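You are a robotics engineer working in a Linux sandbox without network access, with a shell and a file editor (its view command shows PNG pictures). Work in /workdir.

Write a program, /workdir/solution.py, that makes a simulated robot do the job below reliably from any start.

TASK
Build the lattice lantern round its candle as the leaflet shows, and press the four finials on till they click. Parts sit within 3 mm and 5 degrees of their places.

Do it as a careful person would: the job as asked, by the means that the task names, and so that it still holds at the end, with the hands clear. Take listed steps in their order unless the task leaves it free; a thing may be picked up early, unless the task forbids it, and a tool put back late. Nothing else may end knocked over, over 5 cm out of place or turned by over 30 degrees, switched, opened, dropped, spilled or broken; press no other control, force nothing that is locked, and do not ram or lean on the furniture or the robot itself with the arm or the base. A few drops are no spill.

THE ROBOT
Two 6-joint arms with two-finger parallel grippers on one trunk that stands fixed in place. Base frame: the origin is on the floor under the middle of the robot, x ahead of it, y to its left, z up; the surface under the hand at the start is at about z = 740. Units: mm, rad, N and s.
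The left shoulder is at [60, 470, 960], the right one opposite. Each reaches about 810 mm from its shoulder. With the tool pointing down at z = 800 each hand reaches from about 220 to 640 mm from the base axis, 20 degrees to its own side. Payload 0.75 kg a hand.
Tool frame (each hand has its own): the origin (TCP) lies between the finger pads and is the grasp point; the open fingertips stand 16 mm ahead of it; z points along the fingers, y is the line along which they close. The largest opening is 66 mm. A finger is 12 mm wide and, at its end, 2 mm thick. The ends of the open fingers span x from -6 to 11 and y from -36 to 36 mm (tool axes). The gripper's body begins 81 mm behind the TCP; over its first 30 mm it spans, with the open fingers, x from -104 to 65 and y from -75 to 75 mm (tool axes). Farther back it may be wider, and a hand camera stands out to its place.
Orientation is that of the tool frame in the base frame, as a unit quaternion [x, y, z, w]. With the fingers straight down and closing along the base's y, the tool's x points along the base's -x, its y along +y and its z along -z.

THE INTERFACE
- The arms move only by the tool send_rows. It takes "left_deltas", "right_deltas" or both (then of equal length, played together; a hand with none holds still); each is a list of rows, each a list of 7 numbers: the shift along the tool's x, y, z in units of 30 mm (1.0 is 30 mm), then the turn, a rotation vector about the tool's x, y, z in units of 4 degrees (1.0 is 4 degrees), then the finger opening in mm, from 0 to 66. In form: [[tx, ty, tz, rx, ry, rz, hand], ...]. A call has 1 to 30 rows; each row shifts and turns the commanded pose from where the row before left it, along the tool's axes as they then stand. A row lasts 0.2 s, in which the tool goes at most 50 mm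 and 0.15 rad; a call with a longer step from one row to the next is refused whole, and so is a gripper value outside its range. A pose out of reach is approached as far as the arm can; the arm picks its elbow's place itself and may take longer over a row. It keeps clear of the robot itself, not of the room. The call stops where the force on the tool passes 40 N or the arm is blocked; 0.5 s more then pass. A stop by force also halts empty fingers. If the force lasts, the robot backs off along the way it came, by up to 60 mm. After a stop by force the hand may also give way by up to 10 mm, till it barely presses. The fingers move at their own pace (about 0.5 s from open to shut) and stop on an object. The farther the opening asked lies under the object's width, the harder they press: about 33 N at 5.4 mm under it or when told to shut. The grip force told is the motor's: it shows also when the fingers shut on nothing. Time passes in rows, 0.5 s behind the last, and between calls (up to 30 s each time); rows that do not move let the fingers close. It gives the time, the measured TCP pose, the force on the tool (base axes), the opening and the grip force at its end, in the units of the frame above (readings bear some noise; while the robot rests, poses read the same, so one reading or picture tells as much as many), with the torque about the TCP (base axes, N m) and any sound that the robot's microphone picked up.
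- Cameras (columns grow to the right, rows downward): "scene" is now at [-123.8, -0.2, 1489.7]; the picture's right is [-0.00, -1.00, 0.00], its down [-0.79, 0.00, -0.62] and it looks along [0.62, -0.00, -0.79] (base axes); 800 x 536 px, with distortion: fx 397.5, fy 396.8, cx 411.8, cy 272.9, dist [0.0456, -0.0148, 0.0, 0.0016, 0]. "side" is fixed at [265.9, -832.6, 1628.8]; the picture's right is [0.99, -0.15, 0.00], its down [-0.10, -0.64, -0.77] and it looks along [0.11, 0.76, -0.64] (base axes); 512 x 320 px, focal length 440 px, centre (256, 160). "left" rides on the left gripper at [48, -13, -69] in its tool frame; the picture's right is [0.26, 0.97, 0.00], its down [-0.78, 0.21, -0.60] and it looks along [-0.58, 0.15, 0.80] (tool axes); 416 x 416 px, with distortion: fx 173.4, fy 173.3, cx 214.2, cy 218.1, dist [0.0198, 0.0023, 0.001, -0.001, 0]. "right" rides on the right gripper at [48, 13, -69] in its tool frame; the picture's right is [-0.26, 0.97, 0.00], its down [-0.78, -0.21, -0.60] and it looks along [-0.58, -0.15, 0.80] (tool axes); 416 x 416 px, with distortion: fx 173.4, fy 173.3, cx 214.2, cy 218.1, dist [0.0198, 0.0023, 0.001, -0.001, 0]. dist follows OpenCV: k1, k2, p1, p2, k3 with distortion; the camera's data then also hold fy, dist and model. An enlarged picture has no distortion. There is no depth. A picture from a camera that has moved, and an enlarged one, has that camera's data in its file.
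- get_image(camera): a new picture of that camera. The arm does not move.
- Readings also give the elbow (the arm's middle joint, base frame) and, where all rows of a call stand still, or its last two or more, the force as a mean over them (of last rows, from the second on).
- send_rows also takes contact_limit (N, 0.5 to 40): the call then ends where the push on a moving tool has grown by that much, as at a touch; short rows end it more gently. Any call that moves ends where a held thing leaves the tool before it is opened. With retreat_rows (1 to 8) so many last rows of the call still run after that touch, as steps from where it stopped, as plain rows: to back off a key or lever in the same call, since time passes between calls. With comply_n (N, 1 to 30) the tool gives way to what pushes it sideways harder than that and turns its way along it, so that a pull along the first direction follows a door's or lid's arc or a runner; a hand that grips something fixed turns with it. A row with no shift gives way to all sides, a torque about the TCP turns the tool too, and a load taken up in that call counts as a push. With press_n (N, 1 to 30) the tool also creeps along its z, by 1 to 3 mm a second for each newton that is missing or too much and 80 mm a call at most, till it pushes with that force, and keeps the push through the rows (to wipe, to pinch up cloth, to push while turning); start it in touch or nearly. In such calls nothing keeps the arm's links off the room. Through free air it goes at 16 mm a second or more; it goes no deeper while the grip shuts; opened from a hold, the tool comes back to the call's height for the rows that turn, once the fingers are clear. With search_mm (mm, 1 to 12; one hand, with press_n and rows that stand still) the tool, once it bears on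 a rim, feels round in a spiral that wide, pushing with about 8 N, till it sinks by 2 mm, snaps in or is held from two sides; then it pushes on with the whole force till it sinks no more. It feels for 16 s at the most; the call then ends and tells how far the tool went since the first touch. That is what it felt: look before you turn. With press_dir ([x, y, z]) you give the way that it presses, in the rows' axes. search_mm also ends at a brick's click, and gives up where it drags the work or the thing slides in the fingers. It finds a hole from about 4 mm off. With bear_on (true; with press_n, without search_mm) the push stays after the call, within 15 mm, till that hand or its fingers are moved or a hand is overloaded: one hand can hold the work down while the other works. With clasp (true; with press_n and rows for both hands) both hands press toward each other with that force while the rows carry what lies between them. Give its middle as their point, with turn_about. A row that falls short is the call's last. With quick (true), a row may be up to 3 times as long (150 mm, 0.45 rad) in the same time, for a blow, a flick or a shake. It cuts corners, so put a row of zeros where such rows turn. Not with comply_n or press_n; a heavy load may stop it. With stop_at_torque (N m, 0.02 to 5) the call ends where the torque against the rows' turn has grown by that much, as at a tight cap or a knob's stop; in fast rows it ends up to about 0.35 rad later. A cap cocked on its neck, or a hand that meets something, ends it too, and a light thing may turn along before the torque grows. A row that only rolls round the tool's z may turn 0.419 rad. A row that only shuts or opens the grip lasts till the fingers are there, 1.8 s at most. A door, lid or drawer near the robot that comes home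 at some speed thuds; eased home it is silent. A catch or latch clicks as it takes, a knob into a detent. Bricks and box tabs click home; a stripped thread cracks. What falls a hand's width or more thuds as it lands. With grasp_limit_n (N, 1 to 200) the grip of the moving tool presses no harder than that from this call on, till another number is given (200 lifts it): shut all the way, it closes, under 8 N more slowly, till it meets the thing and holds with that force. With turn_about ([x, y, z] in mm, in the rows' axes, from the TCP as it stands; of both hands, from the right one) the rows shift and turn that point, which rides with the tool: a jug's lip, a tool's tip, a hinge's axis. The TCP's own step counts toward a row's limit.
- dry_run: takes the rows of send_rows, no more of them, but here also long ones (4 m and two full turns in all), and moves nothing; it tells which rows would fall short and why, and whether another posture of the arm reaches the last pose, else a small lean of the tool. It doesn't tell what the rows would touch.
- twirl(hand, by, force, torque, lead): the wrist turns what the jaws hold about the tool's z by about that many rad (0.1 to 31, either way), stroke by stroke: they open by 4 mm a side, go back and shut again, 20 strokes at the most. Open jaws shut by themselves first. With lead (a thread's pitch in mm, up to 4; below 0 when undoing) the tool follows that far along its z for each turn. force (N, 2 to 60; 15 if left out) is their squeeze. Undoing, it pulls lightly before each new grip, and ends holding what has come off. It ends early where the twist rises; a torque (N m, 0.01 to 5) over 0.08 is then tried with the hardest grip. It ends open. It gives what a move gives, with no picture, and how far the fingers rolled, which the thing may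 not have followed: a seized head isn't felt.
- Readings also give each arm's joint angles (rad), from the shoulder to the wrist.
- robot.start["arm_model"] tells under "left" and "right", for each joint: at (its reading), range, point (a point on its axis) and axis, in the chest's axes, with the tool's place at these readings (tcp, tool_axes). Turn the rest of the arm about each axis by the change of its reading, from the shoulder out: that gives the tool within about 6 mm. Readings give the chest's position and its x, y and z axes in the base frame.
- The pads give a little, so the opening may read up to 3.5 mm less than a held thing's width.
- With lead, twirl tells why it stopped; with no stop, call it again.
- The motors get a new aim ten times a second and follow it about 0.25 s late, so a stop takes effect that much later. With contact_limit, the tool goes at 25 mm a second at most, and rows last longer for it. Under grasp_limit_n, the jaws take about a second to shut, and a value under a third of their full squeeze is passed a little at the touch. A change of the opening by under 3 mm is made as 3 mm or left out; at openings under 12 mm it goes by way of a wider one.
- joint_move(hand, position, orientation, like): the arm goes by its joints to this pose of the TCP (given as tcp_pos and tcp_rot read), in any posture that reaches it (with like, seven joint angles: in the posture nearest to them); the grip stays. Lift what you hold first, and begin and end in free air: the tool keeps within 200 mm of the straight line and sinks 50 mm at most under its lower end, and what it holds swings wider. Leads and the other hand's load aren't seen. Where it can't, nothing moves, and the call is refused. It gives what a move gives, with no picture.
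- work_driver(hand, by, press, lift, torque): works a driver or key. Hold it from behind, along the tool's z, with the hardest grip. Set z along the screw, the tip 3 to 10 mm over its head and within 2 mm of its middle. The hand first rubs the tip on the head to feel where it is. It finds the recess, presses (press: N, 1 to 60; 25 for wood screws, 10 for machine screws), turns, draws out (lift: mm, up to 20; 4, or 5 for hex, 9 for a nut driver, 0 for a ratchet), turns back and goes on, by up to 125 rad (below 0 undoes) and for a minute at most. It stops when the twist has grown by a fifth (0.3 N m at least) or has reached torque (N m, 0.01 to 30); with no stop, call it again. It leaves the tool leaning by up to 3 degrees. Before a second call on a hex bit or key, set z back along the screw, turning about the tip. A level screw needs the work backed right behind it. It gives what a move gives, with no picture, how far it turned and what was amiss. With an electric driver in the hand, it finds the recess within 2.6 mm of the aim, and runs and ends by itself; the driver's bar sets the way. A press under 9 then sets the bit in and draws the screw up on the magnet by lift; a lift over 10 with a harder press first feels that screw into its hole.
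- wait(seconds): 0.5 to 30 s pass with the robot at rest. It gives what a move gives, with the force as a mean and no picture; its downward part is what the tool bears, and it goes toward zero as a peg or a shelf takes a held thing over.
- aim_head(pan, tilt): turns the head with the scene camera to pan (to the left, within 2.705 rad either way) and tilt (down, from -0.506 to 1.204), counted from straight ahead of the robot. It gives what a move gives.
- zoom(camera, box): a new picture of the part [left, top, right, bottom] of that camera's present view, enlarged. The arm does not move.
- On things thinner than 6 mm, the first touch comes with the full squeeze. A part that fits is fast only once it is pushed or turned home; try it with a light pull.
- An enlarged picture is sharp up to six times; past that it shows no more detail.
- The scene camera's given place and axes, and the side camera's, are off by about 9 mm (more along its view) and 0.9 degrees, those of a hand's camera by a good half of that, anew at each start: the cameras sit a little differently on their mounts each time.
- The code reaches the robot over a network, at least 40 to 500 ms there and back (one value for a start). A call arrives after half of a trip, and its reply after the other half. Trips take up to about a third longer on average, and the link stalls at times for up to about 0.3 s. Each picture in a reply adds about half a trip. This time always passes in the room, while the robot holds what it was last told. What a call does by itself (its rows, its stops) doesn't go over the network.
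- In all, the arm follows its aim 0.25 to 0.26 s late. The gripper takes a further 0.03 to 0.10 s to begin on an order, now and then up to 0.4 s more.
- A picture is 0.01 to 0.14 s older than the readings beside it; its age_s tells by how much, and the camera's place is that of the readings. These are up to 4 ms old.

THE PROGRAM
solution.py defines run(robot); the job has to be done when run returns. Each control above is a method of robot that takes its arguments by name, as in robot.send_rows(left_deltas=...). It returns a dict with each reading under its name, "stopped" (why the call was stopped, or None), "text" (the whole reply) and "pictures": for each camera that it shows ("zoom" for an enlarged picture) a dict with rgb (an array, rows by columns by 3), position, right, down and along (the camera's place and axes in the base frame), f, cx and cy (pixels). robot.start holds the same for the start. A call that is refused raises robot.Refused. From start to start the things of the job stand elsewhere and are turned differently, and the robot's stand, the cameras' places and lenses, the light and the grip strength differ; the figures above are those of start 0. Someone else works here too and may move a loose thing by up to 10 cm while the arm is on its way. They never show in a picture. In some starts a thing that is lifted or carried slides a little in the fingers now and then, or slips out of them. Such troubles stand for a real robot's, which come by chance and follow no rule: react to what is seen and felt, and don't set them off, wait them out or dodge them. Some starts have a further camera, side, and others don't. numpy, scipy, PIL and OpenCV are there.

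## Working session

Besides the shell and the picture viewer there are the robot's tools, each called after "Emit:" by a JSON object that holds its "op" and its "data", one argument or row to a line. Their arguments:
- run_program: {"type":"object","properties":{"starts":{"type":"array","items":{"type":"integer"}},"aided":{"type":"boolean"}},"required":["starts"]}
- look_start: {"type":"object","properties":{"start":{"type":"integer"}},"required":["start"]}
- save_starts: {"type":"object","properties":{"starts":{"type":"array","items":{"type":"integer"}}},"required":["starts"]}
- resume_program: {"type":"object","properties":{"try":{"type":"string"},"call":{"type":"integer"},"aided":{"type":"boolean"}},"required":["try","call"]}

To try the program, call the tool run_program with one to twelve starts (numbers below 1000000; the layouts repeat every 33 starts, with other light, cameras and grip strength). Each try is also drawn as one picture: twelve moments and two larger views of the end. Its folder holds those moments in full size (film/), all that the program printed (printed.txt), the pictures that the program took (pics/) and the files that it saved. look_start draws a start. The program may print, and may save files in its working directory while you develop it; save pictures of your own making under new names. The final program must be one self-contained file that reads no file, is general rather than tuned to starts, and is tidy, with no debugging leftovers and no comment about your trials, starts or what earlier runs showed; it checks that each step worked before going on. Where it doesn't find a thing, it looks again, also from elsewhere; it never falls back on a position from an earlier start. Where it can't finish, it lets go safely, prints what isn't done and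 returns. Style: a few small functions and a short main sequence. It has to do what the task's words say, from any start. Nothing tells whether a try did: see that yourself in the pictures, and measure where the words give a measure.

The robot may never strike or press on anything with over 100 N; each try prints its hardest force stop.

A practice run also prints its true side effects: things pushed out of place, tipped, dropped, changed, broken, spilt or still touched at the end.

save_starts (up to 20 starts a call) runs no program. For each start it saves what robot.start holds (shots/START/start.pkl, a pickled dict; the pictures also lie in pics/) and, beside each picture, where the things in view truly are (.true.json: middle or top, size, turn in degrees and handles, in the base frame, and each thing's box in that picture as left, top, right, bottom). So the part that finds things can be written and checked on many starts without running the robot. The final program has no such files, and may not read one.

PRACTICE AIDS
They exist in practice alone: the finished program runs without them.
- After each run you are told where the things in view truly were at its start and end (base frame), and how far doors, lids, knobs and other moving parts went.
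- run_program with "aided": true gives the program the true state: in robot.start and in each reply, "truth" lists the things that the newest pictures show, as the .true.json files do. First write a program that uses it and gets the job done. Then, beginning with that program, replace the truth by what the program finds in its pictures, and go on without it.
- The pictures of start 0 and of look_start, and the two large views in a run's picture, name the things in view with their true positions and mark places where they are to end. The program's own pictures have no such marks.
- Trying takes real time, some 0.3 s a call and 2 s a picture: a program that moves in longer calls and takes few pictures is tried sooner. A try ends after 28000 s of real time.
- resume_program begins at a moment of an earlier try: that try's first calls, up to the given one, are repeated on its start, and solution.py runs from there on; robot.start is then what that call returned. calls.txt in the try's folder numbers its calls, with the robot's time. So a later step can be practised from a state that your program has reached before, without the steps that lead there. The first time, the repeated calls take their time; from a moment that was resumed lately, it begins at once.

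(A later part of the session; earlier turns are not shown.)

```bash
cd /workdir; ls; wc -l src/*; cat dev/build.sh; cat src/10_geometry.py src/20_shapes.py src/22_parts.py
```

```text
__pycache__
dev
pics
runs
shots
solution.py
solution_028.py
solution_032.py
src
src_028
start0
   75 src/10_geometry.py
  100 src/20_shapes.py
   90 src/22_parts.py
  139 src/30_vision.py
  105 src/40_search.py
  254 src/45_bench.py
  207 src/50_arm.py
  151 src/60_room.py
  215 src/65_plan.py
  339 src/70_handle.py
   86 src/90_main.py
   29 src/98_debug.py
 1790 total
#!/bin/bash
# build.sh [extra files]: solution.py from the sources
cd /workdir; cat src/[0-9]*.py "$@" > solution.py; python -m py_compile solution.py; wc -l solution.py
"""Builds the lattice lantern. Lengths are in mm, angles in rad, poses are 4 x 4 matrices."""
import contextlib
import copy
import functools
import itertools
import re

import cv2
import numpy as np
from scipy.optimize import linear_sum_assignment
from scipy.spatial import ConvexHull
from scipy.spatial.transform import Rotation

TABLE = 740.0
DEG = np.pi / 180
QUARTER = np.pi / 2


# ---------------------------------------------------------------- poses

def pose(place=(0, 0, 0), axes=np.eye(3)):
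    m = np.eye(4)
    m[:3, :3], m[:3, 3] = axes, place
    return m


def shift(x=0.0, y=0.0, z=0.0):
    return pose((x, y, z))


def turn(axis, angle):
    """Turn about "x", "y" or "z"; an array of angles gives an array of poses."""
    i, j = {"x": (1, 2), "y": (2, 0), "z": (0, 1)}[axis]
    m = np.tile(np.eye(4), np.shape(angle) + (1, 1))
    m[..., i, i] = m[..., j, j] = np.cos(angle)
    m[..., j, i] = np.sin(angle)
    m[..., i, j] = -np.sin(angle)
    return m


inv = np.linalg.inv


def apply(m, points):
    return np.asarray(points) @ np.swapaxes(m[..., :3, :3], -1, -2) + (
        m[:3, 3] if m.ndim == 2 else m[..., None, :3, 3])


def from_twist(twist):
    return pose(twist[:3], Rotation.from_rotvec(twist[3:]).as_matrix())


def to_twist(m):
    return np.r_[m[:3, 3], Rotation.from_matrix(m[:3, :3]).as_rotvec()]


def carried(a, b):
    """The matrix that turns a twist about pose a into the same move about pose b."""
    m = inv(b) @ a
    return np.block([[m[:3, :3], np.cross(m[:3, 3], m[:3, :3].T).T], [np.zeros((3, 3)), m[:3, :3]]])


def apart(a, b):
    """Distance and angle between two poses."""
    twist = to_twist(inv(a) @ b)
    return np.linalg.norm(twist[:3]), np.linalg.norm(twist[3:])


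def heading(m):
    return np.arctan2(m[1, 0], m[0, 0])


def spread(*values):
    """Uncertainty of a pose from three values in mm and three in degrees."""
    return np.array(values) * [1, 1, 1, DEG, DEG, DEG]


# ---------------------------------------------------------------- shapes of the things

CORNERS = [(-1, -1), (1, -1), (1, 1), (-1, 1)]


class Shape:
    """Edges and coloured spots to be matched in pictures, and convex solids that hide and obstruct."""

    def __init__(self, name=""):
        self.name = name
        self.points, self.tangents = np.zeros((0, 3)), np.zeros((0, 3))
        self.profiles, self.solids, self.hulls, self.spots = [], [], [], []

    def paint(self, colour, *points):
        self.spots += [(colour, point) for point in points]
        return self

    def unpainted(self):
        bare = copy.copy(self)
        bare.spots = []
        return bare

    def add(self, points, tangents):
        self.points = np.vstack([self.points, points])
        self.tangents = np.vstack([self.tangents, tangents])
        return self

    def line(self, a, b, step=6.0):
        way = np.subtract(b, a, dtype=float)
        length = np.linalg.norm(way)
        n = max(2, round(length / step))
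        return self.add(a + np.outer(np.arange(1, n + 1) / (n + 1), way), np.tile(way / length, (n, 1)))

    def loop(self, corners, step=6.0):
        for a, b in zip(corners, corners[1:] + corners[:1]):
            self.line(a, b, step)
        return self

    def square(self, half, z, at=(0, 0), step=6.0):
        hx, hy = np.broadcast_to(half, 2)
        return self.loop([(at[0] + a * hx, at[1] + b * hy, z) for a, b in CORNERS], step)

    def arc(self, radius, z, angles, at=(0, 0)):
        c, s = np.cos(angles), np.sin(angles)
        return self.add(np.c_[at[0] + radius * c, at[1] + radius * s, z + 0 * c], np.c_[-s, c, 0 * c])

    def circle(self, radius, z, at=(0, 0), n=24):
        return self.arc(radius, z, np.arange(n) * 2 * np.pi / n, at)

    def solid(self, corners):
        self.solids.append(np.unique(np.round(ConvexHull(corners).equations, 4), axis=0))
        self.hulls.append(np.array(corners, float))
        return self

    def block(self, half, z0, z1, at=(0, 0), step=None):
        """A box; with a step, its edges are matched too."""
        hx, hy = np.broadcast_to(half, 2)
        corners = [(at[0] + a * hx, at[1] + b * hy) for a, b in CORNERS]
        if step:
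            self.square(half, z0, at, step).square(half, z1, at, step)
            for corner in corners:
                self.line((*corner, z0), (*corner, z1), step)
        return self.solid([(*corner, z) for corner in corners for z in (z0, z1)])

    def turned(self, *profile):
        """A convex body round the z axis, from (radius, z) pairs."""
        self.profiles.append(profile)
        around = np.arange(16) * np.pi / 8
        return self.solid([(r * np.cos(a), r * np.sin(a), z) for r, z in profile for a in around])

    def outline(self, eye):
        """Edge points and their directions, with the contours of round bodies as seen from the eye."""
        seen, bearing = Shape().add(self.points, self.tangents), np.arctan2(eye[1], eye[0])
        for profile, side in itertools.product(self.profiles, (-1, 1)):
            before = None
            for (r0, z0), (r1, z1) in zip(profile, profile[1:]):
                cosine = (r0 + (r1 - r0) * (eye[2] - z0) / (z1 - z0)) / (np.hypot(*eye[:2]) + 1e-9)
                a = bearing + side * np.arccos(np.clip(cosine, -1, 1))
                if abs(cosine) < 0.98:
                    seen.line((r0 * np.cos(a), r0 * np.sin(a), z0), (r1 * np.cos(a), r1 * np.sin(a), z1), 2.5)
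                if before is not None:
                    seen.arc(r0, z0, np.linspace(before, a, int(r0 * abs(a - before) / 2.5) + 2)[1:-1])
                before = a
        return seen.points, seen.tangents

    def hides(self, eye, points):
        hidden = np.zeros(len(points), bool)
        for planes in self.solids:
            rate = (points - eye) @ planes[:, :3].T
            meet = -(planes[:, :3] @ eye + planes[:, 3] + 0.15) / np.where(abs(rate) < 1e-9, 1e-9, rate)
            enter, leave = np.where(rate < 0, meet, 0).max(1), np.where(rate >= 0, meet, 1).min(1)
            hidden |= np.maximum(enter, 0) < np.minimum(leave, 1)
        return hidden

    def distance(self, points):
        """From the boxes round the solids to each point; below zero inside."""
        gaps = [np.maximum(hull.min(0) - points, points - hull.max(0)) for hull in self.hulls]
        return np.min([np.linalg.norm(np.maximum(g, 0), axis=-1) + np.minimum(g.max(-1), 0) for g in gaps], 0)


def base_shape():
    shape = Shape("base").block(75, 0, 22, step=8).turned((29, 22), (29, 28)).circle(24.5, 28).circle(29, 28)
    for a, b in CORNERS:
        shape.square(6.2, 22, (54 * a, 54 * b), 3).paint("walnut", (30 * a, 55 * b, 22), (55 * a, 30 * b, 22))
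    return shape.paint("walnut", (0, 0, 22))


def post_shape():
    """The origin is under the shaft; the grooves face +x and +y."""
    shape = Shape("post").block(10, 0, 130).block(5.9, -15, 0, step=3).square(10, 0, step=4)
    shape.turned((4, 130), (4, 153.4), (2.4, 155)).circle(2.4, 155, n=8)
    section = [(-10, -10), (10, -10), (10, -3), (5, -3), (5, 3), (10, 3),
               (10, 10), (3, 10), (3, 5), (-3, 5), (-3, 10), (-10, 10)]
    for corner in section:
        if 5 not in corner:
            shape.line((*corner, 0), (*corner, 130), 10)
    shape.loop([(*corner, 130) for corner in section], 4)
    return shape.paint("walnut", (0, 0, 115), (0, 0, 70), (0, 0, 25)).paint("maple", (0, 0, 147))


def pane_shape():
    shape = Shape("pane").block((48.5, 2.5), 0, 129, step=8)
    for y in (-2.5, 2.5):
        shape.loop([(-38.8, y, 8.7), (38.8, y, 8.7), (38.8, y, 120.3), (-38.8, y, 120.3)], 10)
        for flank in (-1.25, 1.25):
            for x in (-19.5, 0, 19.5):
                shape.add([(x + flank, y, z) for z in (20, 58, 77, 112)], [(0, 0, 1)] * 4)
            for z in (30.7, 45.8, 89.8, 103.8):
                shape.add([(x, y, z + flank) for x in (-30, -10, 10, 30)], [(1, 0, 0)] * 4)
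    return shape.paint("maple", (-30, 0, 125), (30, 0, 125), (-44, 0, 95), (44, 0, 95))


def crown_shape():
    shape = Shape("crown")
    for (a, b), z in itertools.product(CORNERS, (0, 14)):
        shape.circle(4.4, z, (54 * a, 54 * b), 10).line((70 * a, 70 * b, z / 2), (70 * a, 70 * b, 7 + z / 2))
        shape.paint("walnut", (54 * a, 30 * b, 14) if z else (30 * a, 54 * b, 14))
    for side, z in ((-53, 0), (53, 14)):
        shape.block((17, 70), 0, 14, (side, 0)).block((70, 17), 0, 14, (0, side))
        shape.square(70, z, step=8).square(36, z, step=8)
    return shape


def grille_shape():
    shape = Shape("grille").block(42, 6, 11, step=6).block(35.5, 0, 6)
    shape.turned((7, 11), (10, 24), (10, 32), (7, 35)).circle(7, 35, n=12)
    for a, b in itertools.product((-21, 0, 21), repeat=2):
        if a or b:
            shape.square(7, 11, (a, b), 5).paint("cherry", (a * 5 / 3, b * 5 / 3, 11))
    return shape


def hand_shape(opening):
    shape = Shape("hand")
    for side in (-1, 1):
        shape.solid([(x, side * (opening / 2 + y), z) for z, xs, ys in
                     ((16, (-4, 6), (0, 2)), (-24, (-17, 18), (3, 18)), (-38, (-22, 23), (4, 21)),
                      (-54, (-16, 16), (5, 21))) for x in xs for y in ys])
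    shape.block((22, 68), -82, -54).block(32, -135, -82).block(30, -230, -135)
    return shape.block((30, 22), -125, -82, (-76, 0))


BASE, POST, PANE, CROWN, GRILLE = base_shape(), post_shape(), pane_shape(), crown_shape(), grille_shape()
SOCKET = (Shape("socket").turned((24, 0), (24, 22)).circle(24, 0).circle(24, 22).circle(20.5, 22)
          .paint("brass", *[(22 * a, b, 11) for a in (-1, 1) for b in (-8, 0, 8)]))
CANDLE = (Shape("candle").turned((18.5, 0), (18.5, 48.5)).circle(18.5, 0, n=16).circle(17, 50, n=32)
          .turned((2, 50), (4.1, 57), (1, 68)).paint("flame", (0, 0, 57), (0, 0, 59), (0, 0, 61))
          .paint("wax", (0, 0, 20), (0, 12, 45), (0, -12, 45)))
FINIAL = (Shape("finial").turned((9, 0), (9, 17), (6, 21.5), (1, 25)).circle(9, 0, n=16).circle(4.5, 0, n=10)
          .paint("maple", (0, 0, 11), (0, 0, 17), *[(3.5 * a, 3.5 * b, 9) for a, b in CORNERS]))
POST_RACK = (Shape("post rack").block((105.5, 17.3), 0, 20, (84, 0), 10)
             .paint("pine", (-17, 0, 20), (-21, 0, 10)))
PANE_RACK = (Shape("pane rack").block((102, 58.2), 0, 36, (81, 0), 10)
             .paint("pine", (-14, 0, 36), (-21, -40, 18), (-21, 40, 18)))
LEAFLET = Shape("leaflet").square((201, 157), 0, (0, 157), 12).block((206, 162), -100, 0, (0, 157))
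RACKS = {POST: (POST_RACK, [shift(56 * k, 0, 20) @ turn("z", -QUARTER) for k in range(4)]),
         PANE: (PANE_RACK, [shift(54 * k, 0, 6) @ turn("z", -QUARTER) for k in range(4)])}

# Each part's places in the frame of the base.
ROUND = turn("z", np.arange(24) * 15 * DEG)
SQUARE = turn("z", np.arange(4) * QUARTER)
SEATS = {SOCKET: [shift(z=22)],
         CANDLE: [shift(z=26)],
         POST: list(SQUARE @ shift(-54, -54, 22)),
         PANE: list(SQUARE @ shift(0, -54, 22)),
         CROWN: [shift(z=152)],
         FINIAL: list(SQUARE @ shift(-54, -54, 166)),
         GRILLE: [shift(z=160)]}
```

```bash
cd /workdir; cat src/50_arm.py src/60_room.py
```

```text
# ---------------------------------------------------------------- an arm

UPPER_ARM, FOREARM, HAND = np.array([59.55, 0, 300]), 300.0, 199.8
LOWEST = np.array([-2.0, -1.7, 0.52, -2.6, 0.15, -2.95])  # the joint ranges in which the arm moves well
HIGHEST = np.array([2.0, 1.19, 2.9, 2.6, 2.1, 2.95])
LEVERS = np.array([550, 550, 400, 250, 300, 100])  # about how far a joint moves a held part, per rad
PLAY = np.array([5, 13, 6.5, 3, 2, 5]) * 1e-3  # about how far friction leaves a joint behind its aim
SCATTER = np.array([1, 2, 4, 2.3, 4, 2.3]) * 1e-3  # how closely a joint comes to rest there
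FOREARM_SHAPE = Shape().block(38, -30, FOREARM)
STIFFNESS = np.array([110, 330, 330, 55, 105, 25]) * 1e3  # N mm per rad


def hand_spheres(opening, sign):
    """Spheres (x, y, z, radius) that cover the hand, in its own frame."""
    spheres = []
    for z, side in itertools.product((15, 12, 8, 3, -4, -12, -21, -31, -41, -50), (-1, 1)):
        radius = min(1 + 0.165 * (16 - z), 8.5)
        half = min(5 + 0.33 * (16 - z), 22) - radius
        spheres += [(1 + x, side * (opening / 2 + 0.085 * (16 - z) + radius), z, radius) for x in (-half, 0, half)]
    spheres += [(x, y, -68, 14) for x in (-9, 9) for y in range(-56, 57, 14)]
    spheres += [(x, y, z, 20) for x in (-8, 8) for y in (-18, 18) for z in (-92, -115)]
    spheres += [(x, y, -104, 21) for x in (-45, -68, -86) for y in (-7, 7)]
    spheres += [(49, 13 * sign, -68, 14), (30, 13 * sign, -68, 8)]
    return np.array(spheres + [(0, 0, z, 34) for z in (-145, -170, -200)])


class Arm:
    """Kinematics with what has been learnt of this arm's errors, and moves that allow for its friction."""

    def __init__(self, robot, side):
        self.robot, self.side, self.sign = robot, side, -1 if side == "left" else 1
        self.shoulder = np.array([60.0, -470.0 * self.sign, 960.0])
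        self.errors = np.zeros(15)  # of the joints' zeros, the shoulder's place and the camera's mount
        self.read(robot.start)
        self.lens = View(robot.start["pictures"][side])
        self.mount = inv(self.nominal(self.q)) @ self.lens.pose
        self.opening = min(self.width, 66.0)
        self.play, self.clicked, self.other, self.load, self.mishaps = PLAY.copy(), False, None, None, []
        self.lose_aim()

    def links(self, q):
        q = np.moveaxis(q * [self.sign, 1, 1, self.sign, 1, self.sign], -1, 0)
        elbow = pose(self.shoulder) @ turn("z", q[0]) @ turn("y", q[1]) @ pose(UPPER_ARM) @ turn("y", q[2])
        wrist = elbow @ shift(z=FOREARM) @ turn("z", q[3]) @ turn("y", q[4]) @ turn("z", q[5])
        return elbow, wrist @ shift(z=HAND)

    def nominal(self, q):
        return self.links(q)[1]

    def tool(self, q=None, errors=None):
        errors = self.errors if errors is None else errors
        return pose(errors[6:9]) @ self.nominal((self.q if q is None else q) + errors[:6])

    def camera(self, q=None, errors=None):
        return self.tool(q, errors) @ self.mount @ from_twist((self.errors if errors is None else errors)[9:])

    def joints_for(self, tool):
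        """The joint readings that give a tool pose, or an array of them; a stretched elbow if out of reach."""
        wrist = tool[..., :3, 3] - HAND * tool[..., :3, 2] - self.shoulder - self.errors[6:9]
        x, y, z = np.moveaxis(wrist, -1, 0)
        length, crook = np.linalg.norm(UPPER_ARM), np.arctan2(UPPER_ARM[0], UPPER_ARM[2])
        bend = np.arccos(np.clip((x * x + y * y + z * z - length ** 2 - FOREARM ** 2) / (2 * length * FOREARM), -1, 1))
        waist = np.arctan2(y, x)
        lift = np.arctan2(np.hypot(x, y), z) - np.arctan2(FOREARM * np.sin(bend), length + FOREARM * np.cos(bend))
        m = turn("y", -lift - bend) @ turn("z", -waist) @ tool
        q = np.stack([waist, lift - crook, bend + crook, np.arctan2(m[..., 1, 2], m[..., 0, 2]),
                      np.arccos(np.clip(m[..., 2, 2], -1, 1)), np.arctan2(m[..., 2, 1], -m[..., 2, 0])], -1)
        return q * [self.sign, 1, 1, self.sign, 1, self.sign] - self.errors[:6]

    def droop(self, q, point=(0, 0, -137), force=8.0, at_elbow=10.0):
        """How far the joints give under downward forces on hand and elbow, by default the arm's own weight."""
        elbow, tool = self.links(q[..., None, :] + 1e-5 * np.eye(7, 6))
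        energy = force * apply(tool, [point])[..., 0, 2] + at_elbow * elbow[..., 2, 3]
        return (energy[..., 6:] - energy[..., :6]) / 1e-5 / STIFFNESS

    def locate(self, told, doubt):
        """Corrects the joint readings, which are so doubtful, by a reading of the tool's pose."""
        back, noise = inv(self.nominal(self.q)), np.array([0.1] * 3 + [1e-3] * 3)
        rates = np.array([to_twist(back @ m) for m in self.nominal(self.q + 1e-5 * np.eye(6))]).T / 1e-5 / noise[:, None]
        self.q = self.q + np.linalg.solve(rates.T @ rates + np.eye(6) / doubt ** 2,
                                          rates.T @ (to_twist(back @ told) / noise))

    def read(self, reply):
        self.q = np.delete(np.array(reply[self.side + "_joint angles"], float), 2)
        self.width, self.reply = reply[self.side + "_grip_width"], reply
        self.locate(pose(reply[self.side + "_tcp_pos"], Rotation.from_quat(reply[self.side + "_tcp_rot"]).as_matrix()), 6e-4)

    def send(self, aims):
        """One row for each aim."""
        path = np.vstack([self.aim, *aims])
        poses = self.nominal(path - self.droop(path))
        units = np.array([30.0] * 3 + [4 * DEG] * 3)
        rows = [[*map(float, to_twist(step) / units), float(self.opening)] for step in inv(poses[:-1]) @ poses[1:]]
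        for first in range(0, len(rows), 30):
            try:
                self.read(self.robot.send_rows(**{self.side + "_deltas": rows[first:first + 30]}))
            except self.robot.Refused as refusal:
                raise Trouble(refusal) from None
            heard = self.reply["text"].partition("heard:")[2].partition("\n")[0]
            for sound in re.findall("snap|click|pop", heard):
                self.clicked = sound != "pop"  # a finial pops as it comes loose again
            trace("HEARD", heard) if heard else None
            if self.reply["stopped"]:
                self.lose_aim()
                raise Trouble(self.reply["stopped"])
        self.aim = np.array(aims[-1])

    def lose_aim(self):
        self.aim = self.q.copy()
        self.doubt = np.array([np.diag([8e-3, 0.2 * play]) ** 2 for play in PLAY])

    def follow(self, path, speed=30.0, free=True):
        """Runs smoothly from where the arm is through these joint poses, at up to so many mm a row.

        Each joint is led by its play. In free air, what the joints did improves the estimate of it."""
        path = np.vstack([self.q, path])
        steps = np.array([apart(a, b) for a, b in zip(self.nominal(path[:-1]), self.nominal(path[1:]))])
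        length = np.r_[0, np.cumsum(np.maximum(steps[:, 0] / speed, steps[:, 1] / min(0.11, speed / 200)) + 1e-9)]
        calls = int(length[-1] / 17) + 1
        rows = int(length[-1] * 1.57 / calls) + 4 if calls == 1 else 30
        eased = (np.arange(calls)[:, None] + np.sin(np.arange(1, rows + 1) / rows * QUARTER) ** 2).ravel() / calls
        wanted = np.array([np.interp(eased * length[-1], length, q) for q in path.T]).T
        travel = np.ptp(path, axis=0)
        ways = np.sign(np.diff(np.vstack([path[0], wanted]), axis=0)) * np.minimum(travel / SCATTER, 1)
        leads = itertools.accumulate(ways * self.play, lambda a, b: 0.4 * a + 0.6 * b, initial=self.aim - self.q)
        self.send(wanted + list(leads)[1:])
        trace("   FORCE", self.reply[self.side + "_force"]) if free and np.linalg.norm(self.reply[self.side + "_force"]) > 6 else None
        if free and np.linalg.norm(self.reply[self.side + "_force"]) < 12:
            self.learn_play(ways[-1], travel.max())

    def learn_play(self, way, travel):
        """A Kalman filter on each joint's aim and play; a joint that did not move tells little."""
        for j, noise in enumerate(np.where(abs(way) == 1, SCATTER, np.maximum(SCATTER, PLAY))):
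            self.doubt[j] += np.diag([0.003 * travel + 4e-4, 0.01 * PLAY[j]]) ** 2
            surprise, effect = self.q[j] - self.aim[j] + way[j] * self.play[j], np.array([1, -way[j]])
            gain = self.doubt[j] @ effect / (effect @ self.doubt[j] @ effect + noise ** 2)
            self.doubt[j] -= np.outer(gain, effect @ self.doubt[j])
            self.aim[j] += gain[0] * surprise
            self.play[j] = np.clip(self.play[j] + gain[1] * surprise, 0.3 * PLAY[j], 2.5 * PLAY[j])
        self.aim = np.clip(self.aim, self.q - 2 * self.play - 3 * SCATTER, self.q + 2 * self.play + 3 * SCATTER)

    def line(self, tool, speed=15.0, free=True):
        """Moves the tool straight to a pose."""
        start = self.tool()
        twist = to_twist(inv(start) @ tool)
        count = int(np.linalg.norm(twist[:3]) / 5 + np.linalg.norm(twist[3:]) / 0.05) + 1
        path = self.joints_for(np.array([start @ from_twist(twist * (k + 1) / count) for k in range(count)]))
        if path[:, 2].min() < 0.35 or abs(np.diff(np.vstack([self.q, path]), axis=0)).max() > 0.5:
            raise Trouble("a pose is out of reach")
        self.follow(path, speed, free)

    def settle(self, tool, tip=(0, 0, 0), within=(0.8, 0.8, 1.5)):
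        """Corrects the pose until a point that rides with the tool is where it should be; false if held back."""
        for attempt in range(6):
            miss = apply(self.tool(), tip) - apply(tool, tip)
            trace("   settle", miss)
            if (abs(miss) < within).all():
                break
            if attempt and np.linalg.norm(miss) > 7:
                return False
            self.line(tool, 5.0)
        return True

    def press(self, tool, tip, force):
        """Aims each joint so far past a tool pose that a point pushes straight down with this force."""
        q = self.joints_for(tool)
        lead = self.droop(q, tip, force, 0)
        aim = q + lead + self.play * np.tanh(3 * lead / self.play)
        self.send([*np.linspace(self.aim, aim, 6)[1:], aim])

    def grip(self, opening):
        self.opening = float(np.clip(opening, 0, 66))
        self.send([self.aim] * 3)

    def relax(self):
        """Takes the load off the joints, so that the hand neither creeps on nor jumps when it opens."""
        self.send([*np.linspace(self.aim, self.q, 4)[1:], self.q])

    def view(self, points=None, margin=8):
        """The hand camera's picture of these points, or of all that it sees."""
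        self.lens.pose, size = self.camera(), np.array(self.lens.image.shape[1::-1])
        pixels = np.clip([[0, 0], size] if points is None else self.lens.project(points), 8, size - 8)
        half = np.clip(np.ptp(pixels, axis=0).max() / 2 + margin, size[0] / 12, size[0] / 2)
        middle = np.clip((pixels.min(0) + pixels.max(0)) / 2, half, size - half)
        box = [int(v) for v in (*(middle - half), *(middle + half))]
        view = View(self.robot.zoom(camera=self.side, box=box)["pictures"]["zoom"])
        trace("   creep", to_twist(inv(self.nominal(self.q) @ self.mount) @ view.pose) / spread(1, 1, 1, 1, 1, 1))
        self.locate(view.pose @ inv(self.mount), 0.02)  # the joints creep while the arm rests
        view.pose = self.camera()
        return view

    def body(self):
        """The shapes and poses of hand and forearm."""
        elbow = pose(self.errors[6:9]) @ self.links(self.q + self.errors[:6])[0]
        return [(hand_shape(self.width), self.tool()), (FOREARM_SHAPE, elbow)]

    def holding(self):
        return [(self.load.shape, self.tool() @ self.load.hold)] if self.load else []

    def spheres(self, q, *openings):
        """Centres and radii of spheres that cover hand and forearm, for an array of joint poses."""
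        elbow, tool = (pose(self.errors[6:9]) @ link for link in self.links(q + self.errors[:6]))
        hand = np.unique(np.vstack([hand_spheres(opening, self.sign) for opening in openings]), axis=0)
        forearm = apply(elbow, [(0, 0, z) for z in range(60, 280, 40)])
        return np.concatenate([apply(tool, hand[:, :3]), forearm], -2), np.r_[hand[:, 3], [38] * 6]


# ---------------------------------------------------------------- moving about without touching

def obstacles(bench, *left_out):
    """The things, with the table, the robot's deck, the leaflet behind and what stands on the next table."""
    room = (Shape().block(2000, TABLE - 100, TABLE).block((200, 700), TABLE, 845)
            .block((600, 300), TABLE, TABLE + 45, (600, bench.high[1] + 335)))
    return [*bench.placed(*left_out), (room, np.eye(4)), (LEAFLET, bench.leaflet @ shift(z=5))]


def clearance(centres, radii, placed):
    """For each set of spheres, its distance from the nearest thing, up to 30 mm."""
    gaps = np.full(centres.shape[:-1], 30.0)
    for shape, where in placed:
        corners = corners_of([(shape, where)])
        near = ((centres > corners.min(0) - 68) & (centres < corners.max(0) + 68)).all(-1)
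        gaps[near] = np.minimum(gaps[near], shape.distance(apply(inv(where), centres[near]))
                                - np.broadcast_to(radii, gaps.shape)[near])
    return gaps.min(-1)


def slack(q):
    """How far joint poses are inside the ranges."""
    return np.minimum(q - LOWEST, HIGHEST - q).min(-1)


def route(arm, goal, placed):
    """Joint poses from the arm's to the goal that keep it and its load clear, also of the other arm."""
    def gaps_along(path):
        gaps = clearance(*arm.spheres(path, max(arm.width, 1)), placed)
        if arm.load:
            points = np.vstack([arm.load.shape.points[::3], *arm.load.shape.hulls])
            gaps = np.minimum(gaps, clearance(apply(arm.tool(path) @ arm.load.hold, points), 0, placed))
        return gaps

    placed, ends = [*placed, *arm.other.body(), *arm.other.holding()], np.array([arm.q, goal])
    allowed = np.minimum(gaps_along(ends), 20) - 1
    rng = np.random.default_rng(0)
    raises = rng.uniform((-0.15, -0.9, -0.1, 0, -0.4, 0), (0.15, -0.2, 0.6, 0, 0.2, 0), (200, 2, 6))
    raises *= np.maximum(rng.uniform(-0.2, 1, (200, 2, 1)), 0)
    best = (-np.inf, 0, None)
    for raised in sorted(raises, key=lambda option: abs(option).sum()):
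        vias = np.vstack([arm.q, np.clip(ends + raised, np.minimum(LOWEST, ends), np.maximum(HIGHEST, ends)), goal])
        path = np.vstack([np.linspace(a, b, int((abs(b - a) * LEVERS).max() / 10) + 2)[1:]
                          for a, b in zip(vias, vias[1:])])
        gaps, from_ends = gaps_along(path), (abs(path[:, None] - ends) * LEVERS).max(2)
        spare = (gaps - np.minimum((allowed + 0.2 * from_ends).min(1), 19)).min()
        if spare > best[0]:
            best = (spare, gaps.min(), path)
        if spare >= 0:
            break
    if best[0] < 0: trace("   route", best[0], best[1], allowed)
    if best[1] < min(allowed.min() - 2, 4):
        raise Trouble("there is no clear way")
    return best[2]


def travel(arm, tool, placed):
    arm.follow(route(arm, arm.joints_for(tool), placed), 25 if arm.load else 35)


def parked(arm):
    return shift(240, -540 * arm.sign, 1080) @ turn("y", np.pi)


def park(arm, bench):
    """Takes the arm aside; where that fails, it rises a little and tries again."""
    for attempt in range(4):
        with contextlib.suppress(Trouble):
            if attempt:
                arm.line(shift(z=25) @ arm.tool(), 10, free=False)
        with contextlib.suppress(Trouble):
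            if apart(arm.tool(), parked(arm))[0] > 60:
                travel(arm, parked(arm), obstacles(bench))
            return
    raise Trouble(f"the {arm.side} arm cannot get clear")


def clear_the_view(arm):
    """Folds the arm aside before anything is known about the table: up first, then round."""
    goal = arm.joints_for(parked(arm))
    above = np.r_[arm.q[0], goal[1:]]
    arm.follow(np.vstack([np.linspace(arm.q, above, 20), np.linspace(above, goal, 20)]))


# ---------------------------------------------------------------- learning an arm's errors

PRIOR = np.r_[[0.035] * 6, 15, 15, 6, 3, 3, 3, [0.5 * DEG] * 3]


def camera_rates(arm, q):
    back = inv(arm.camera(q))
    return np.array([to_twist(back @ arm.camera(q, arm.errors + step)) for step in np.diag(PRIOR) * 1e-3]).T * 1e3


def lookouts(arm, targets, distances, placed, count=500, tilt=1.0, ahead=-15):
    """Joint poses in which the hand camera sees one of the targets, well clear of everything."""
    rng = np.random.default_rng(1)
    tools = (turn("z", rng.uniform(-np.pi, np.pi, count)) @ turn("y", np.pi - rng.uniform(0, tilt, count))
             @ turn("z", rng.uniform(-np.pi, np.pi, count)))
    aims = tools[:, :3, 2] * rng.uniform(*distances, (count, 1)) + ahead * tools[:, :3, 0]
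    tools[:, :3, 3] = np.array(targets)[rng.integers(len(targets), size=count)] - aims
    q = arm.joints_for(tools)
    q = q[(slack(q) > 0.05) & (abs(q[:, 3]) < 1.5)]
    return q[clearance(*arm.spheres(q, 66), placed) > 29]


def fit_errors(arm, looks, expected):
    """Fits the arm's errors to (joints, camera pose, weight) looks; gives their information and each misfit."""
    for _ in range(3):
        known, pull, misfits = np.eye(15), (expected - arm.errors) / PRIOR, []
        for q, seen, weight in looks:
            rate, miss = camera_rates(arm, q), to_twist(inv(arm.camera(q)) @ seen)
            known += rate.T @ weight @ rate
            pull += rate.T @ weight @ miss
            misfits.append(miss @ weight @ miss)
        arm.errors = arm.errors + PRIOR * np.linalg.solve(known, pull)
    return known, misfits


def calibrate(arm, bench):
    """Looks at the racks and the base from several sides, and fits the arm's errors to what it saw."""
    marks = bench.placed("loose")
    targets = [middle_of([mark]) for mark in marks if mark[0] in (BASE, POST_RACK, PANE_RACK)]
    options = list(lookouts(arm, targets, (180, 230), obstacles(bench), 1200))[:120]
    rates = [camera_rates(arm, q) for q in options]
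    floor, expected = np.diag(spread(0.4, 0.4, 0.4, 0.12, 0.12, 0.12) ** 2), arm.errors
    known, looks = np.eye(15), []
    for _ in range(20):
        gains = [np.linalg.slogdet(known + r.T @ inv(floor) @ r)[1] - abs(q - arm.q).sum() / 2
                 for q, r in zip(options, rates)]
        goal, _ = options.pop(np.argmax(gains)), rates.pop(np.argmax(gains))
        travel(arm, arm.tool(goal), obstacles(bench))
        view, rate = arm.view(), camera_rates(arm, arm.q)
        sigma = np.sqrt(np.diag(rate @ inv(known) @ rate.T + 4 * floor))
        cover = [*arm.body(), *bench.placed("fixed", "racked", "built")]
        move, quality, information = max((match([view], marks, view.pose, sigma * scale, cover) for scale in (1, 2)),
                                         key=lambda fit: fit[1])
        trace("calib", arm.q, quality, to_twist(inv(view.pose) @ move @ view.pose) / spread(1, 1, 1, 1, 1, 1))
        if quality > 0.45:
            looks.append((arm.q, inv(move) @ view.pose, inv(inv(information + np.diag(sigma ** -2)) + floor)))
            known, misfits = fit_errors(arm, looks, expected)
            while len(looks) > 3 and max(misfits) > 40:
                trace("   outlier", np.array(misfits))
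                del looks[np.argmax(misfits)]
                known, misfits = fit_errors(arm, looks, expected)
        if len(looks) == 7:
            trace("errors", arm.errors / PRIOR, np.array(misfits))
            return
    raise Trouble(f"the {arm.side} hand's camera could not be matched to the table")
```

```bash
cd /workdir; cat src/65_plan.py
```

```text
# ---------------------------------------------------------------- choosing hand, grip and place

def pinches(spots, yaws, tilts, beyond=5.0):
    """Tool poses in a part's frame whose fingertips reach so far beyond a spot on it."""
    return np.array([yaw @ pose(spot) @ turn("y", np.pi - tilt * DEG) @ shift(z=beyond - 16)
                     for yaw in yaws for spot in spots for tilt in tilts])


class Handling:
    """How a part is held: the turns that leave it the same, its grips, its width between the fingers,
    their room to either side, and how deep it goes into its place."""

    def __init__(self, twins, grips, width, room, depth, best_tilt=10):
        self.twins, self.grips, self.width, self.opening, self.depth = twins, grips, width, width + 2 * room, depth
        self.rise = depth + (12 if depth > 100 else 20)
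        x, _, z = apply(grips, [(0, 0, 11)])[:, 0].T
        self.costs = ((np.arccos(-grips[:, 2, 2]) / DEG - best_tilt) / 45) ** 2 + (x / 35) ** 2 + (z - z.min()) / 14


HANDLING = {
    BASE: Handling(SQUARE, np.vstack([pinches([(0, 0, 22.7 + 5 * np.sin(tilt * DEG))], ROUND[:6], [tilt], 0)
                                      for tilt in range(0, 61, 10)]), 58, 4, 0),
    SOCKET: Handling(ROUND, pinches([(0, 0, 15)], ROUND[:1], range(0, 61, 10)), 48, 8, 6),
    CANDLE: Handling(ROUND, pinches([(0, 0, 30), (0, 0, 37)], ROUND[:1], range(0, 71, 10)), 37, 9, 19),
    POST: Handling(SQUARE[:1], pinches([(0, 0, 102), (0, 0, 112)], SQUARE, range(0, 61, 5)), 20, 7, 15),
    PANE: Handling(SQUARE[::2], pinches([(x, 0, z) for x in (-19.5, 0, 19.5) for z in (108, 116, 124)], SQUARE[:1],
                                        range(0, 49, 4)), 5, 7, 130),
    CROWN: Handling(SQUARE, pinches([(x, y, 7) for x in (-15, 0, 15) for y in (-53, 53)], SQUARE[:1],
                                    range(0, 51, 10), 4.0), 34, 8, 25),
    GRILLE: Handling(SQUARE, pinches([(0, 0, 22)], ROUND[:6], range(0, 61, 10)), 20, 8, 6),
    FINIAL: Handling(ROUND, np.vstack([pinches([(0, 0, 10)], ROUND[:1], range(20, 141, 10), 3.0),
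                                       pinches([(0, 0, 10)], ROUND[:1], range(80, 141, 15), 3.0) @ SQUARE[2]]),
                     18, 7, 11, 50)}
# The fingertips astride a finial's round cap, and so far above it.
HOVER = 5.0
ASTRIDE = Handling(ROUND, np.array([shift(z=17.2 + HOVER) @ turn("x", lean * DEG) @ turn("y", np.pi + tilt * DEG)
                                    @ shift(-1, 0, -21.7) for lean in range(-24, 25, 4) for tilt in (-8, 0, 8)]),
                   8, 0, 0, 0)
ASTRIDE.costs += 30 * ASTRIDE.grips[:, 2, 0] ** 2 + 6 * ASTRIDE.grips[:, 2, 1] ** 2
STAND_OFF = 44.0
LIFT = 42.0
REGRASP = 2.0  # the cost of putting a part down and taking it anew


def grip_costs(arms, how, where, rise, *groups):
    """For each arm, twin and grip on a part at this pose: what it costs to get there, to back off and
    to rise from there, and then what each group of obstacles adds."""
    tools = where @ how.twins[:, None] @ how.grips
    tools = np.array([tools, tools @ shift(z=-15), tools @ shift(z=-STAND_OFF),
                      shift(z=min(rise, 20)) @ tools, shift(z=rise) @ tools])
    costs = np.zeros((1 + len(groups), len(arms), *tools.shape[1:3]))
    for k, arm in enumerate(arms):
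        q = arm.joints_for(tools)
        spare = slack(q).min(0)
        able = (spare > 0) & (np.ptp(q, axis=0).max(-1) < 1.0)
        costs[0, k] = np.where(able, 12 * np.maximum(0.45 - spare, 0) ** 2 + how.costs / 2, np.inf)
        for tool in arm.mishaps:
            costs[0, k] += 2 * np.exp(-np.square((tools[0] - tool) * [3, 3, 3, 1 / 40]).sum((-2, -1)))
        for first in range(0, able.sum() if groups else 0, 300):
            twins, grips = np.argwhere(able)[first:first + 300].T
            spheres = arm.spheres(q[:, twins, grips], how.width, how.opening)
            for cost, placed in zip(costs[1:, k], groups):
                gap = clearance(*spheres, placed).min(0)
                cost[twins, grips] = np.where(gap > 1, (np.maximum(9 - gap, 0) / 6) ** 2, np.inf)
    return costs


class Move:
    """The cheapest way to take a thing and to put it at a goal with one grip."""

    def __init__(self, arms, thing, how, goal, taking, putting):
        costs = taking.min(1) + putting.min(1)
        a, g = np.unravel_index(costs.argmin(), costs.shape)
        first, last = how.twins[taking[a, :, g].argmin()], how.twins[putting[a, :, g].argmin()]
        self.arm, self.thing, self.how, self.cost = arms[a], thing, how, costs[a, g]
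        self.grip, self.goal = first @ how.grips[g], goal @ last @ inv(first)


def spare_places(bench, shape, keep_free):
    """Where a part can be put down: in its rack, or on the bare table near the robot."""
    if shape in RACKS:
        return bench.slots(shape)
    radius = np.linalg.norm(corners_of([(shape, np.eye(4))])[:, :2], axis=1).max()
    cells = GRID[::5, ::5].reshape(-1, 3) + [0, 0, TABLE + 8]
    inside = np.minimum(cells[:, :2] - bench.low, bench.high - cells[:, :2]).min(1) > max(radius + 20, 50)
    gaps = np.min([bench.room[::5, ::5].ravel()] + [other.distance(apply(inv(where), cells))
                                                    for other, where in [*bench.placed(), *keep_free]], 0)
    reach = np.hypot(cells[:, 0] - 60, abs(cells[:, 1]) - 470)
    merit = np.where(inside & (gaps > radius + 15) & bench.shows(cells),
                     np.minimum(gaps - radius, 55) - abs(reach - 420) / 6, -np.inf)
    places = []
    while merit.max() > -np.inf and len(places) < 5:
        places.append(shift(*cells[merit.argmax(), :2]))
        merit[np.linalg.norm(cells - cells[merit.argmax()], axis=1) < 70] = -np.inf
    return [place @ rest for place in places for rest in PUT_DOWN[shape]]


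def awkward_moves(bench, arms, finial, places):
    """Moves for a finial that the usual grips do not reach: the best of many skewed ones, by its sides or ends."""
    rng, count, placed = np.random.default_rng(0), 20000, obstacles(bench, finial)
    for quarter, width, middles, limits in ((0, 18, (6, 15), (15, 33, 45)), (1, 25, (12, 13), (55, 18, 12))):
        roll, yaw, pitch = (rng.uniform(-1, 1, (count, 3)) * limits).T * DEG
        grips = (turn("z", roll) @ turn("x", yaw) @ turn("y", QUARTER + pitch) @ shift(z=quarter - 14)
                 @ SQUARE[quarter + 2 * rng.integers(2, size=count)])
        grips[:, 2, 3] += rng.uniform(*middles, count)
        costs = grip_costs(arms, Handling(ROUND[:1], grips, width, 6, 0, 90), finial.pose, LIFT, placed).sum(0) + quarter
        best = np.argsort(costs.min((0, 1)))[:40]
        how = Handling(ROUND[:1], grips[best], width, 6, 0, 90)
        for place in places:
            yield Move(arms, finial, how, place, costs[..., best], grip_costs(arms, how, place, LIFT, placed).sum(0))


def next_move(bench, arms, parts, seats, keep_free=()):
    """The first move of the cheapest order in which like parts get to their seats, directly or by way of
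    a spare place. With something to keep free, it is the move to a spare place."""
    shape, places = parts[0].shape, [part.pose for part in parts] + seats
    how, starts, ends = HANDLING[shape], frozenset(range(len(parts))), frozenset(range(len(parts), len(places)))
    groups = [obstacles(bench, *parts)] + [[(shape, place)] for place in places]
    places += spare_places(bench, shape, keep_free)

    @functools.lru_cache(None)
    def costs_at(k):
        return grip_costs(arms, how, places[k], how.rise if k in ends else LIFT, *groups)

    @functools.lru_cache(None)
    def among(k, others):
        taken = any(np.linalg.norm((places[k] - places[i])[:3, 3]) < 15 for i in others)
        return costs_at(k)[[0, 1] + [2 + i for i in others]].sum(0) + (np.inf if taken else 0)

    @functools.lru_cache(None)
    def leg(i, j, others):
        return (among(i, others).min(1) + among(j, others).min(1)).min()

    @functools.lru_cache(None)
    def cheapest(filled):
        orders = []
        for i, j in itertools.product(filled & starts, ends - filled):
            others = filled - {i}
            ways = [(np.inf if keep_free else leg(i, j, others), j)]
            if ways[0][0] > REGRASP + 1:
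                ways += [(leg(i, k, others) + min(leg(k, j, others), 20 if keep_free else np.inf) + REGRASP, k)
                         for k in range(len(groups) - 1, len(places))]
            cost, first = min(ways)
            orders.append((min(cost, 50 + len(filled & starts)) + cheapest(others | {j})[0], i, first))
        return min(orders, default=(0,))

    total, i, j = cheapest(starts)
    move = Move(arms, parts[i], how, places[j], among(i, starts - {i}), among(j, starts - {i}))
    trace("plan", shape.name, total, i, j - len(parts), move.cost, move.arm.side, np.arccos(-move.grip[2, 2]) / DEG)
    if shape is FINIAL and (move.cost == np.inf or among(i, starts - {i}).min() > 4):
        move = min(move, *awkward_moves(bench, arms, parts[i], places[len(groups) - 1:]), key=lambda option: option.cost)
        trace("awkward", move.cost, move.how.width)
    if move.cost == np.inf:
        raise Trouble(f"no hand can move the {shape.name}")
    return move


def pressing_move(bench, arms, finial):
    costs = grip_costs(arms, ASTRIDE, finial.pose, 5, obstacles(bench, finial)).sum(0)
    if costs.min() == np.inf:
        raise Trouble("no hand can press a finial")
    return Move(arms, finial, ASTRIDE, finial.pose, costs, costs)


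def slide_path(start, goal):
    angle, way = heading(goal @ inv(start)), (goal - start)[:3, 3] * [1, 1, 0]
    return [pose(start[:3, 3] + share * way) @ turn("z", share * angle) @ pose(axes=start[:3, :3])
            for share in np.linspace(0, 1, 12)]


def gap_to_base(path, thing):
    points = apply(inv(np.array(path)), apply(thing.pose, thing.shape.points))
    return BASE.distance(points * [1, 1, 0] + [0, 0, 9]).min()


def in_the_way(bench, path):
    """The loose things that the base would touch on this path, or that no hand could get at beside the lantern."""
    return [thing for thing in bench.all("loose") if gap_to_base(path, thing) < 8
            or gap_to_base(path[-1:], thing) < {FINIAL: 50, GRILLE: 25}.get(thing.shape, 12)]


def rate_sites(bench, arms):
    """Sites for the base between the racks, each with the cost of putting in posts and panes there."""
    racks = bench.all(POST_RACK, PANE_RACK)
    middle = np.mean([rack.pose[1, 3] for rack in racks]) + 20
    for x, y, angle in itertools.product((95, 115, 135), range(-40, 41, 20), np.arange(6) * 15 * DEG):
        site, total = shift(bench.low[0] + x, middle + y, TABLE) @ turn("z", angle), 0
        if any(gap_to_base([site], rack) < 8 for rack in racks):
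            continue
        for shape, groups in ((POST, []), (PANE, [[(POST, site @ seat) for seat in SEATS[POST]]])):
            how, starts = HANDLING[shape], [thing.pose for thing in bench.all(shape)] + bench.slots(shape)
            takings, puttings = (np.array([grip_costs(arms, how, where, rise, *groups).sum(0).min(1) for where in places])
                                 for places, rise in ((starts, LIFT), (site @ np.array(SEATS[shape]), how.rise)))
            direct = np.minimum((takings[:, None] + puttings).min((2, 3)), 50)
            costs = np.minimum(direct[:4], direct.min(0) + 2 * REGRASP)
            total += costs[linear_sum_assignment(costs)].sum()
        yield total, site


def choose_site(bench, arms, sites):
    """The move that brings the base to the best of the rated sites that it can be slid to."""
    start, how, options = bench.base.pose, HANDLING[BASE], []
    for total, site in sites:
        site = min(site @ SQUARE, key=lambda twin: apart(start, twin)[1])
        path = slide_path(start, site)
        if all(gap_to_base(path, rack) > 2 for rack in bench.all(POST_RACK, PANE_RACK)):
            options.append((total + 0.7 * len(in_the_way(bench, path)), path[-1]))
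    for total, site in sorted(options, key=lambda option: option[0]):
        both = sum(grip_costs(arms, how, where, 5, obstacles(bench, bench.base, "loose")).sum(0) for where in (start, site))
        if both.min() < np.inf:
            trace("site", total, site[:2, 3], heading(site) / DEG % 90, both.min())
            return Move(arms, bench.base, how, site, both, both)
    raise Trouble("the base cannot be brought within reach")
```

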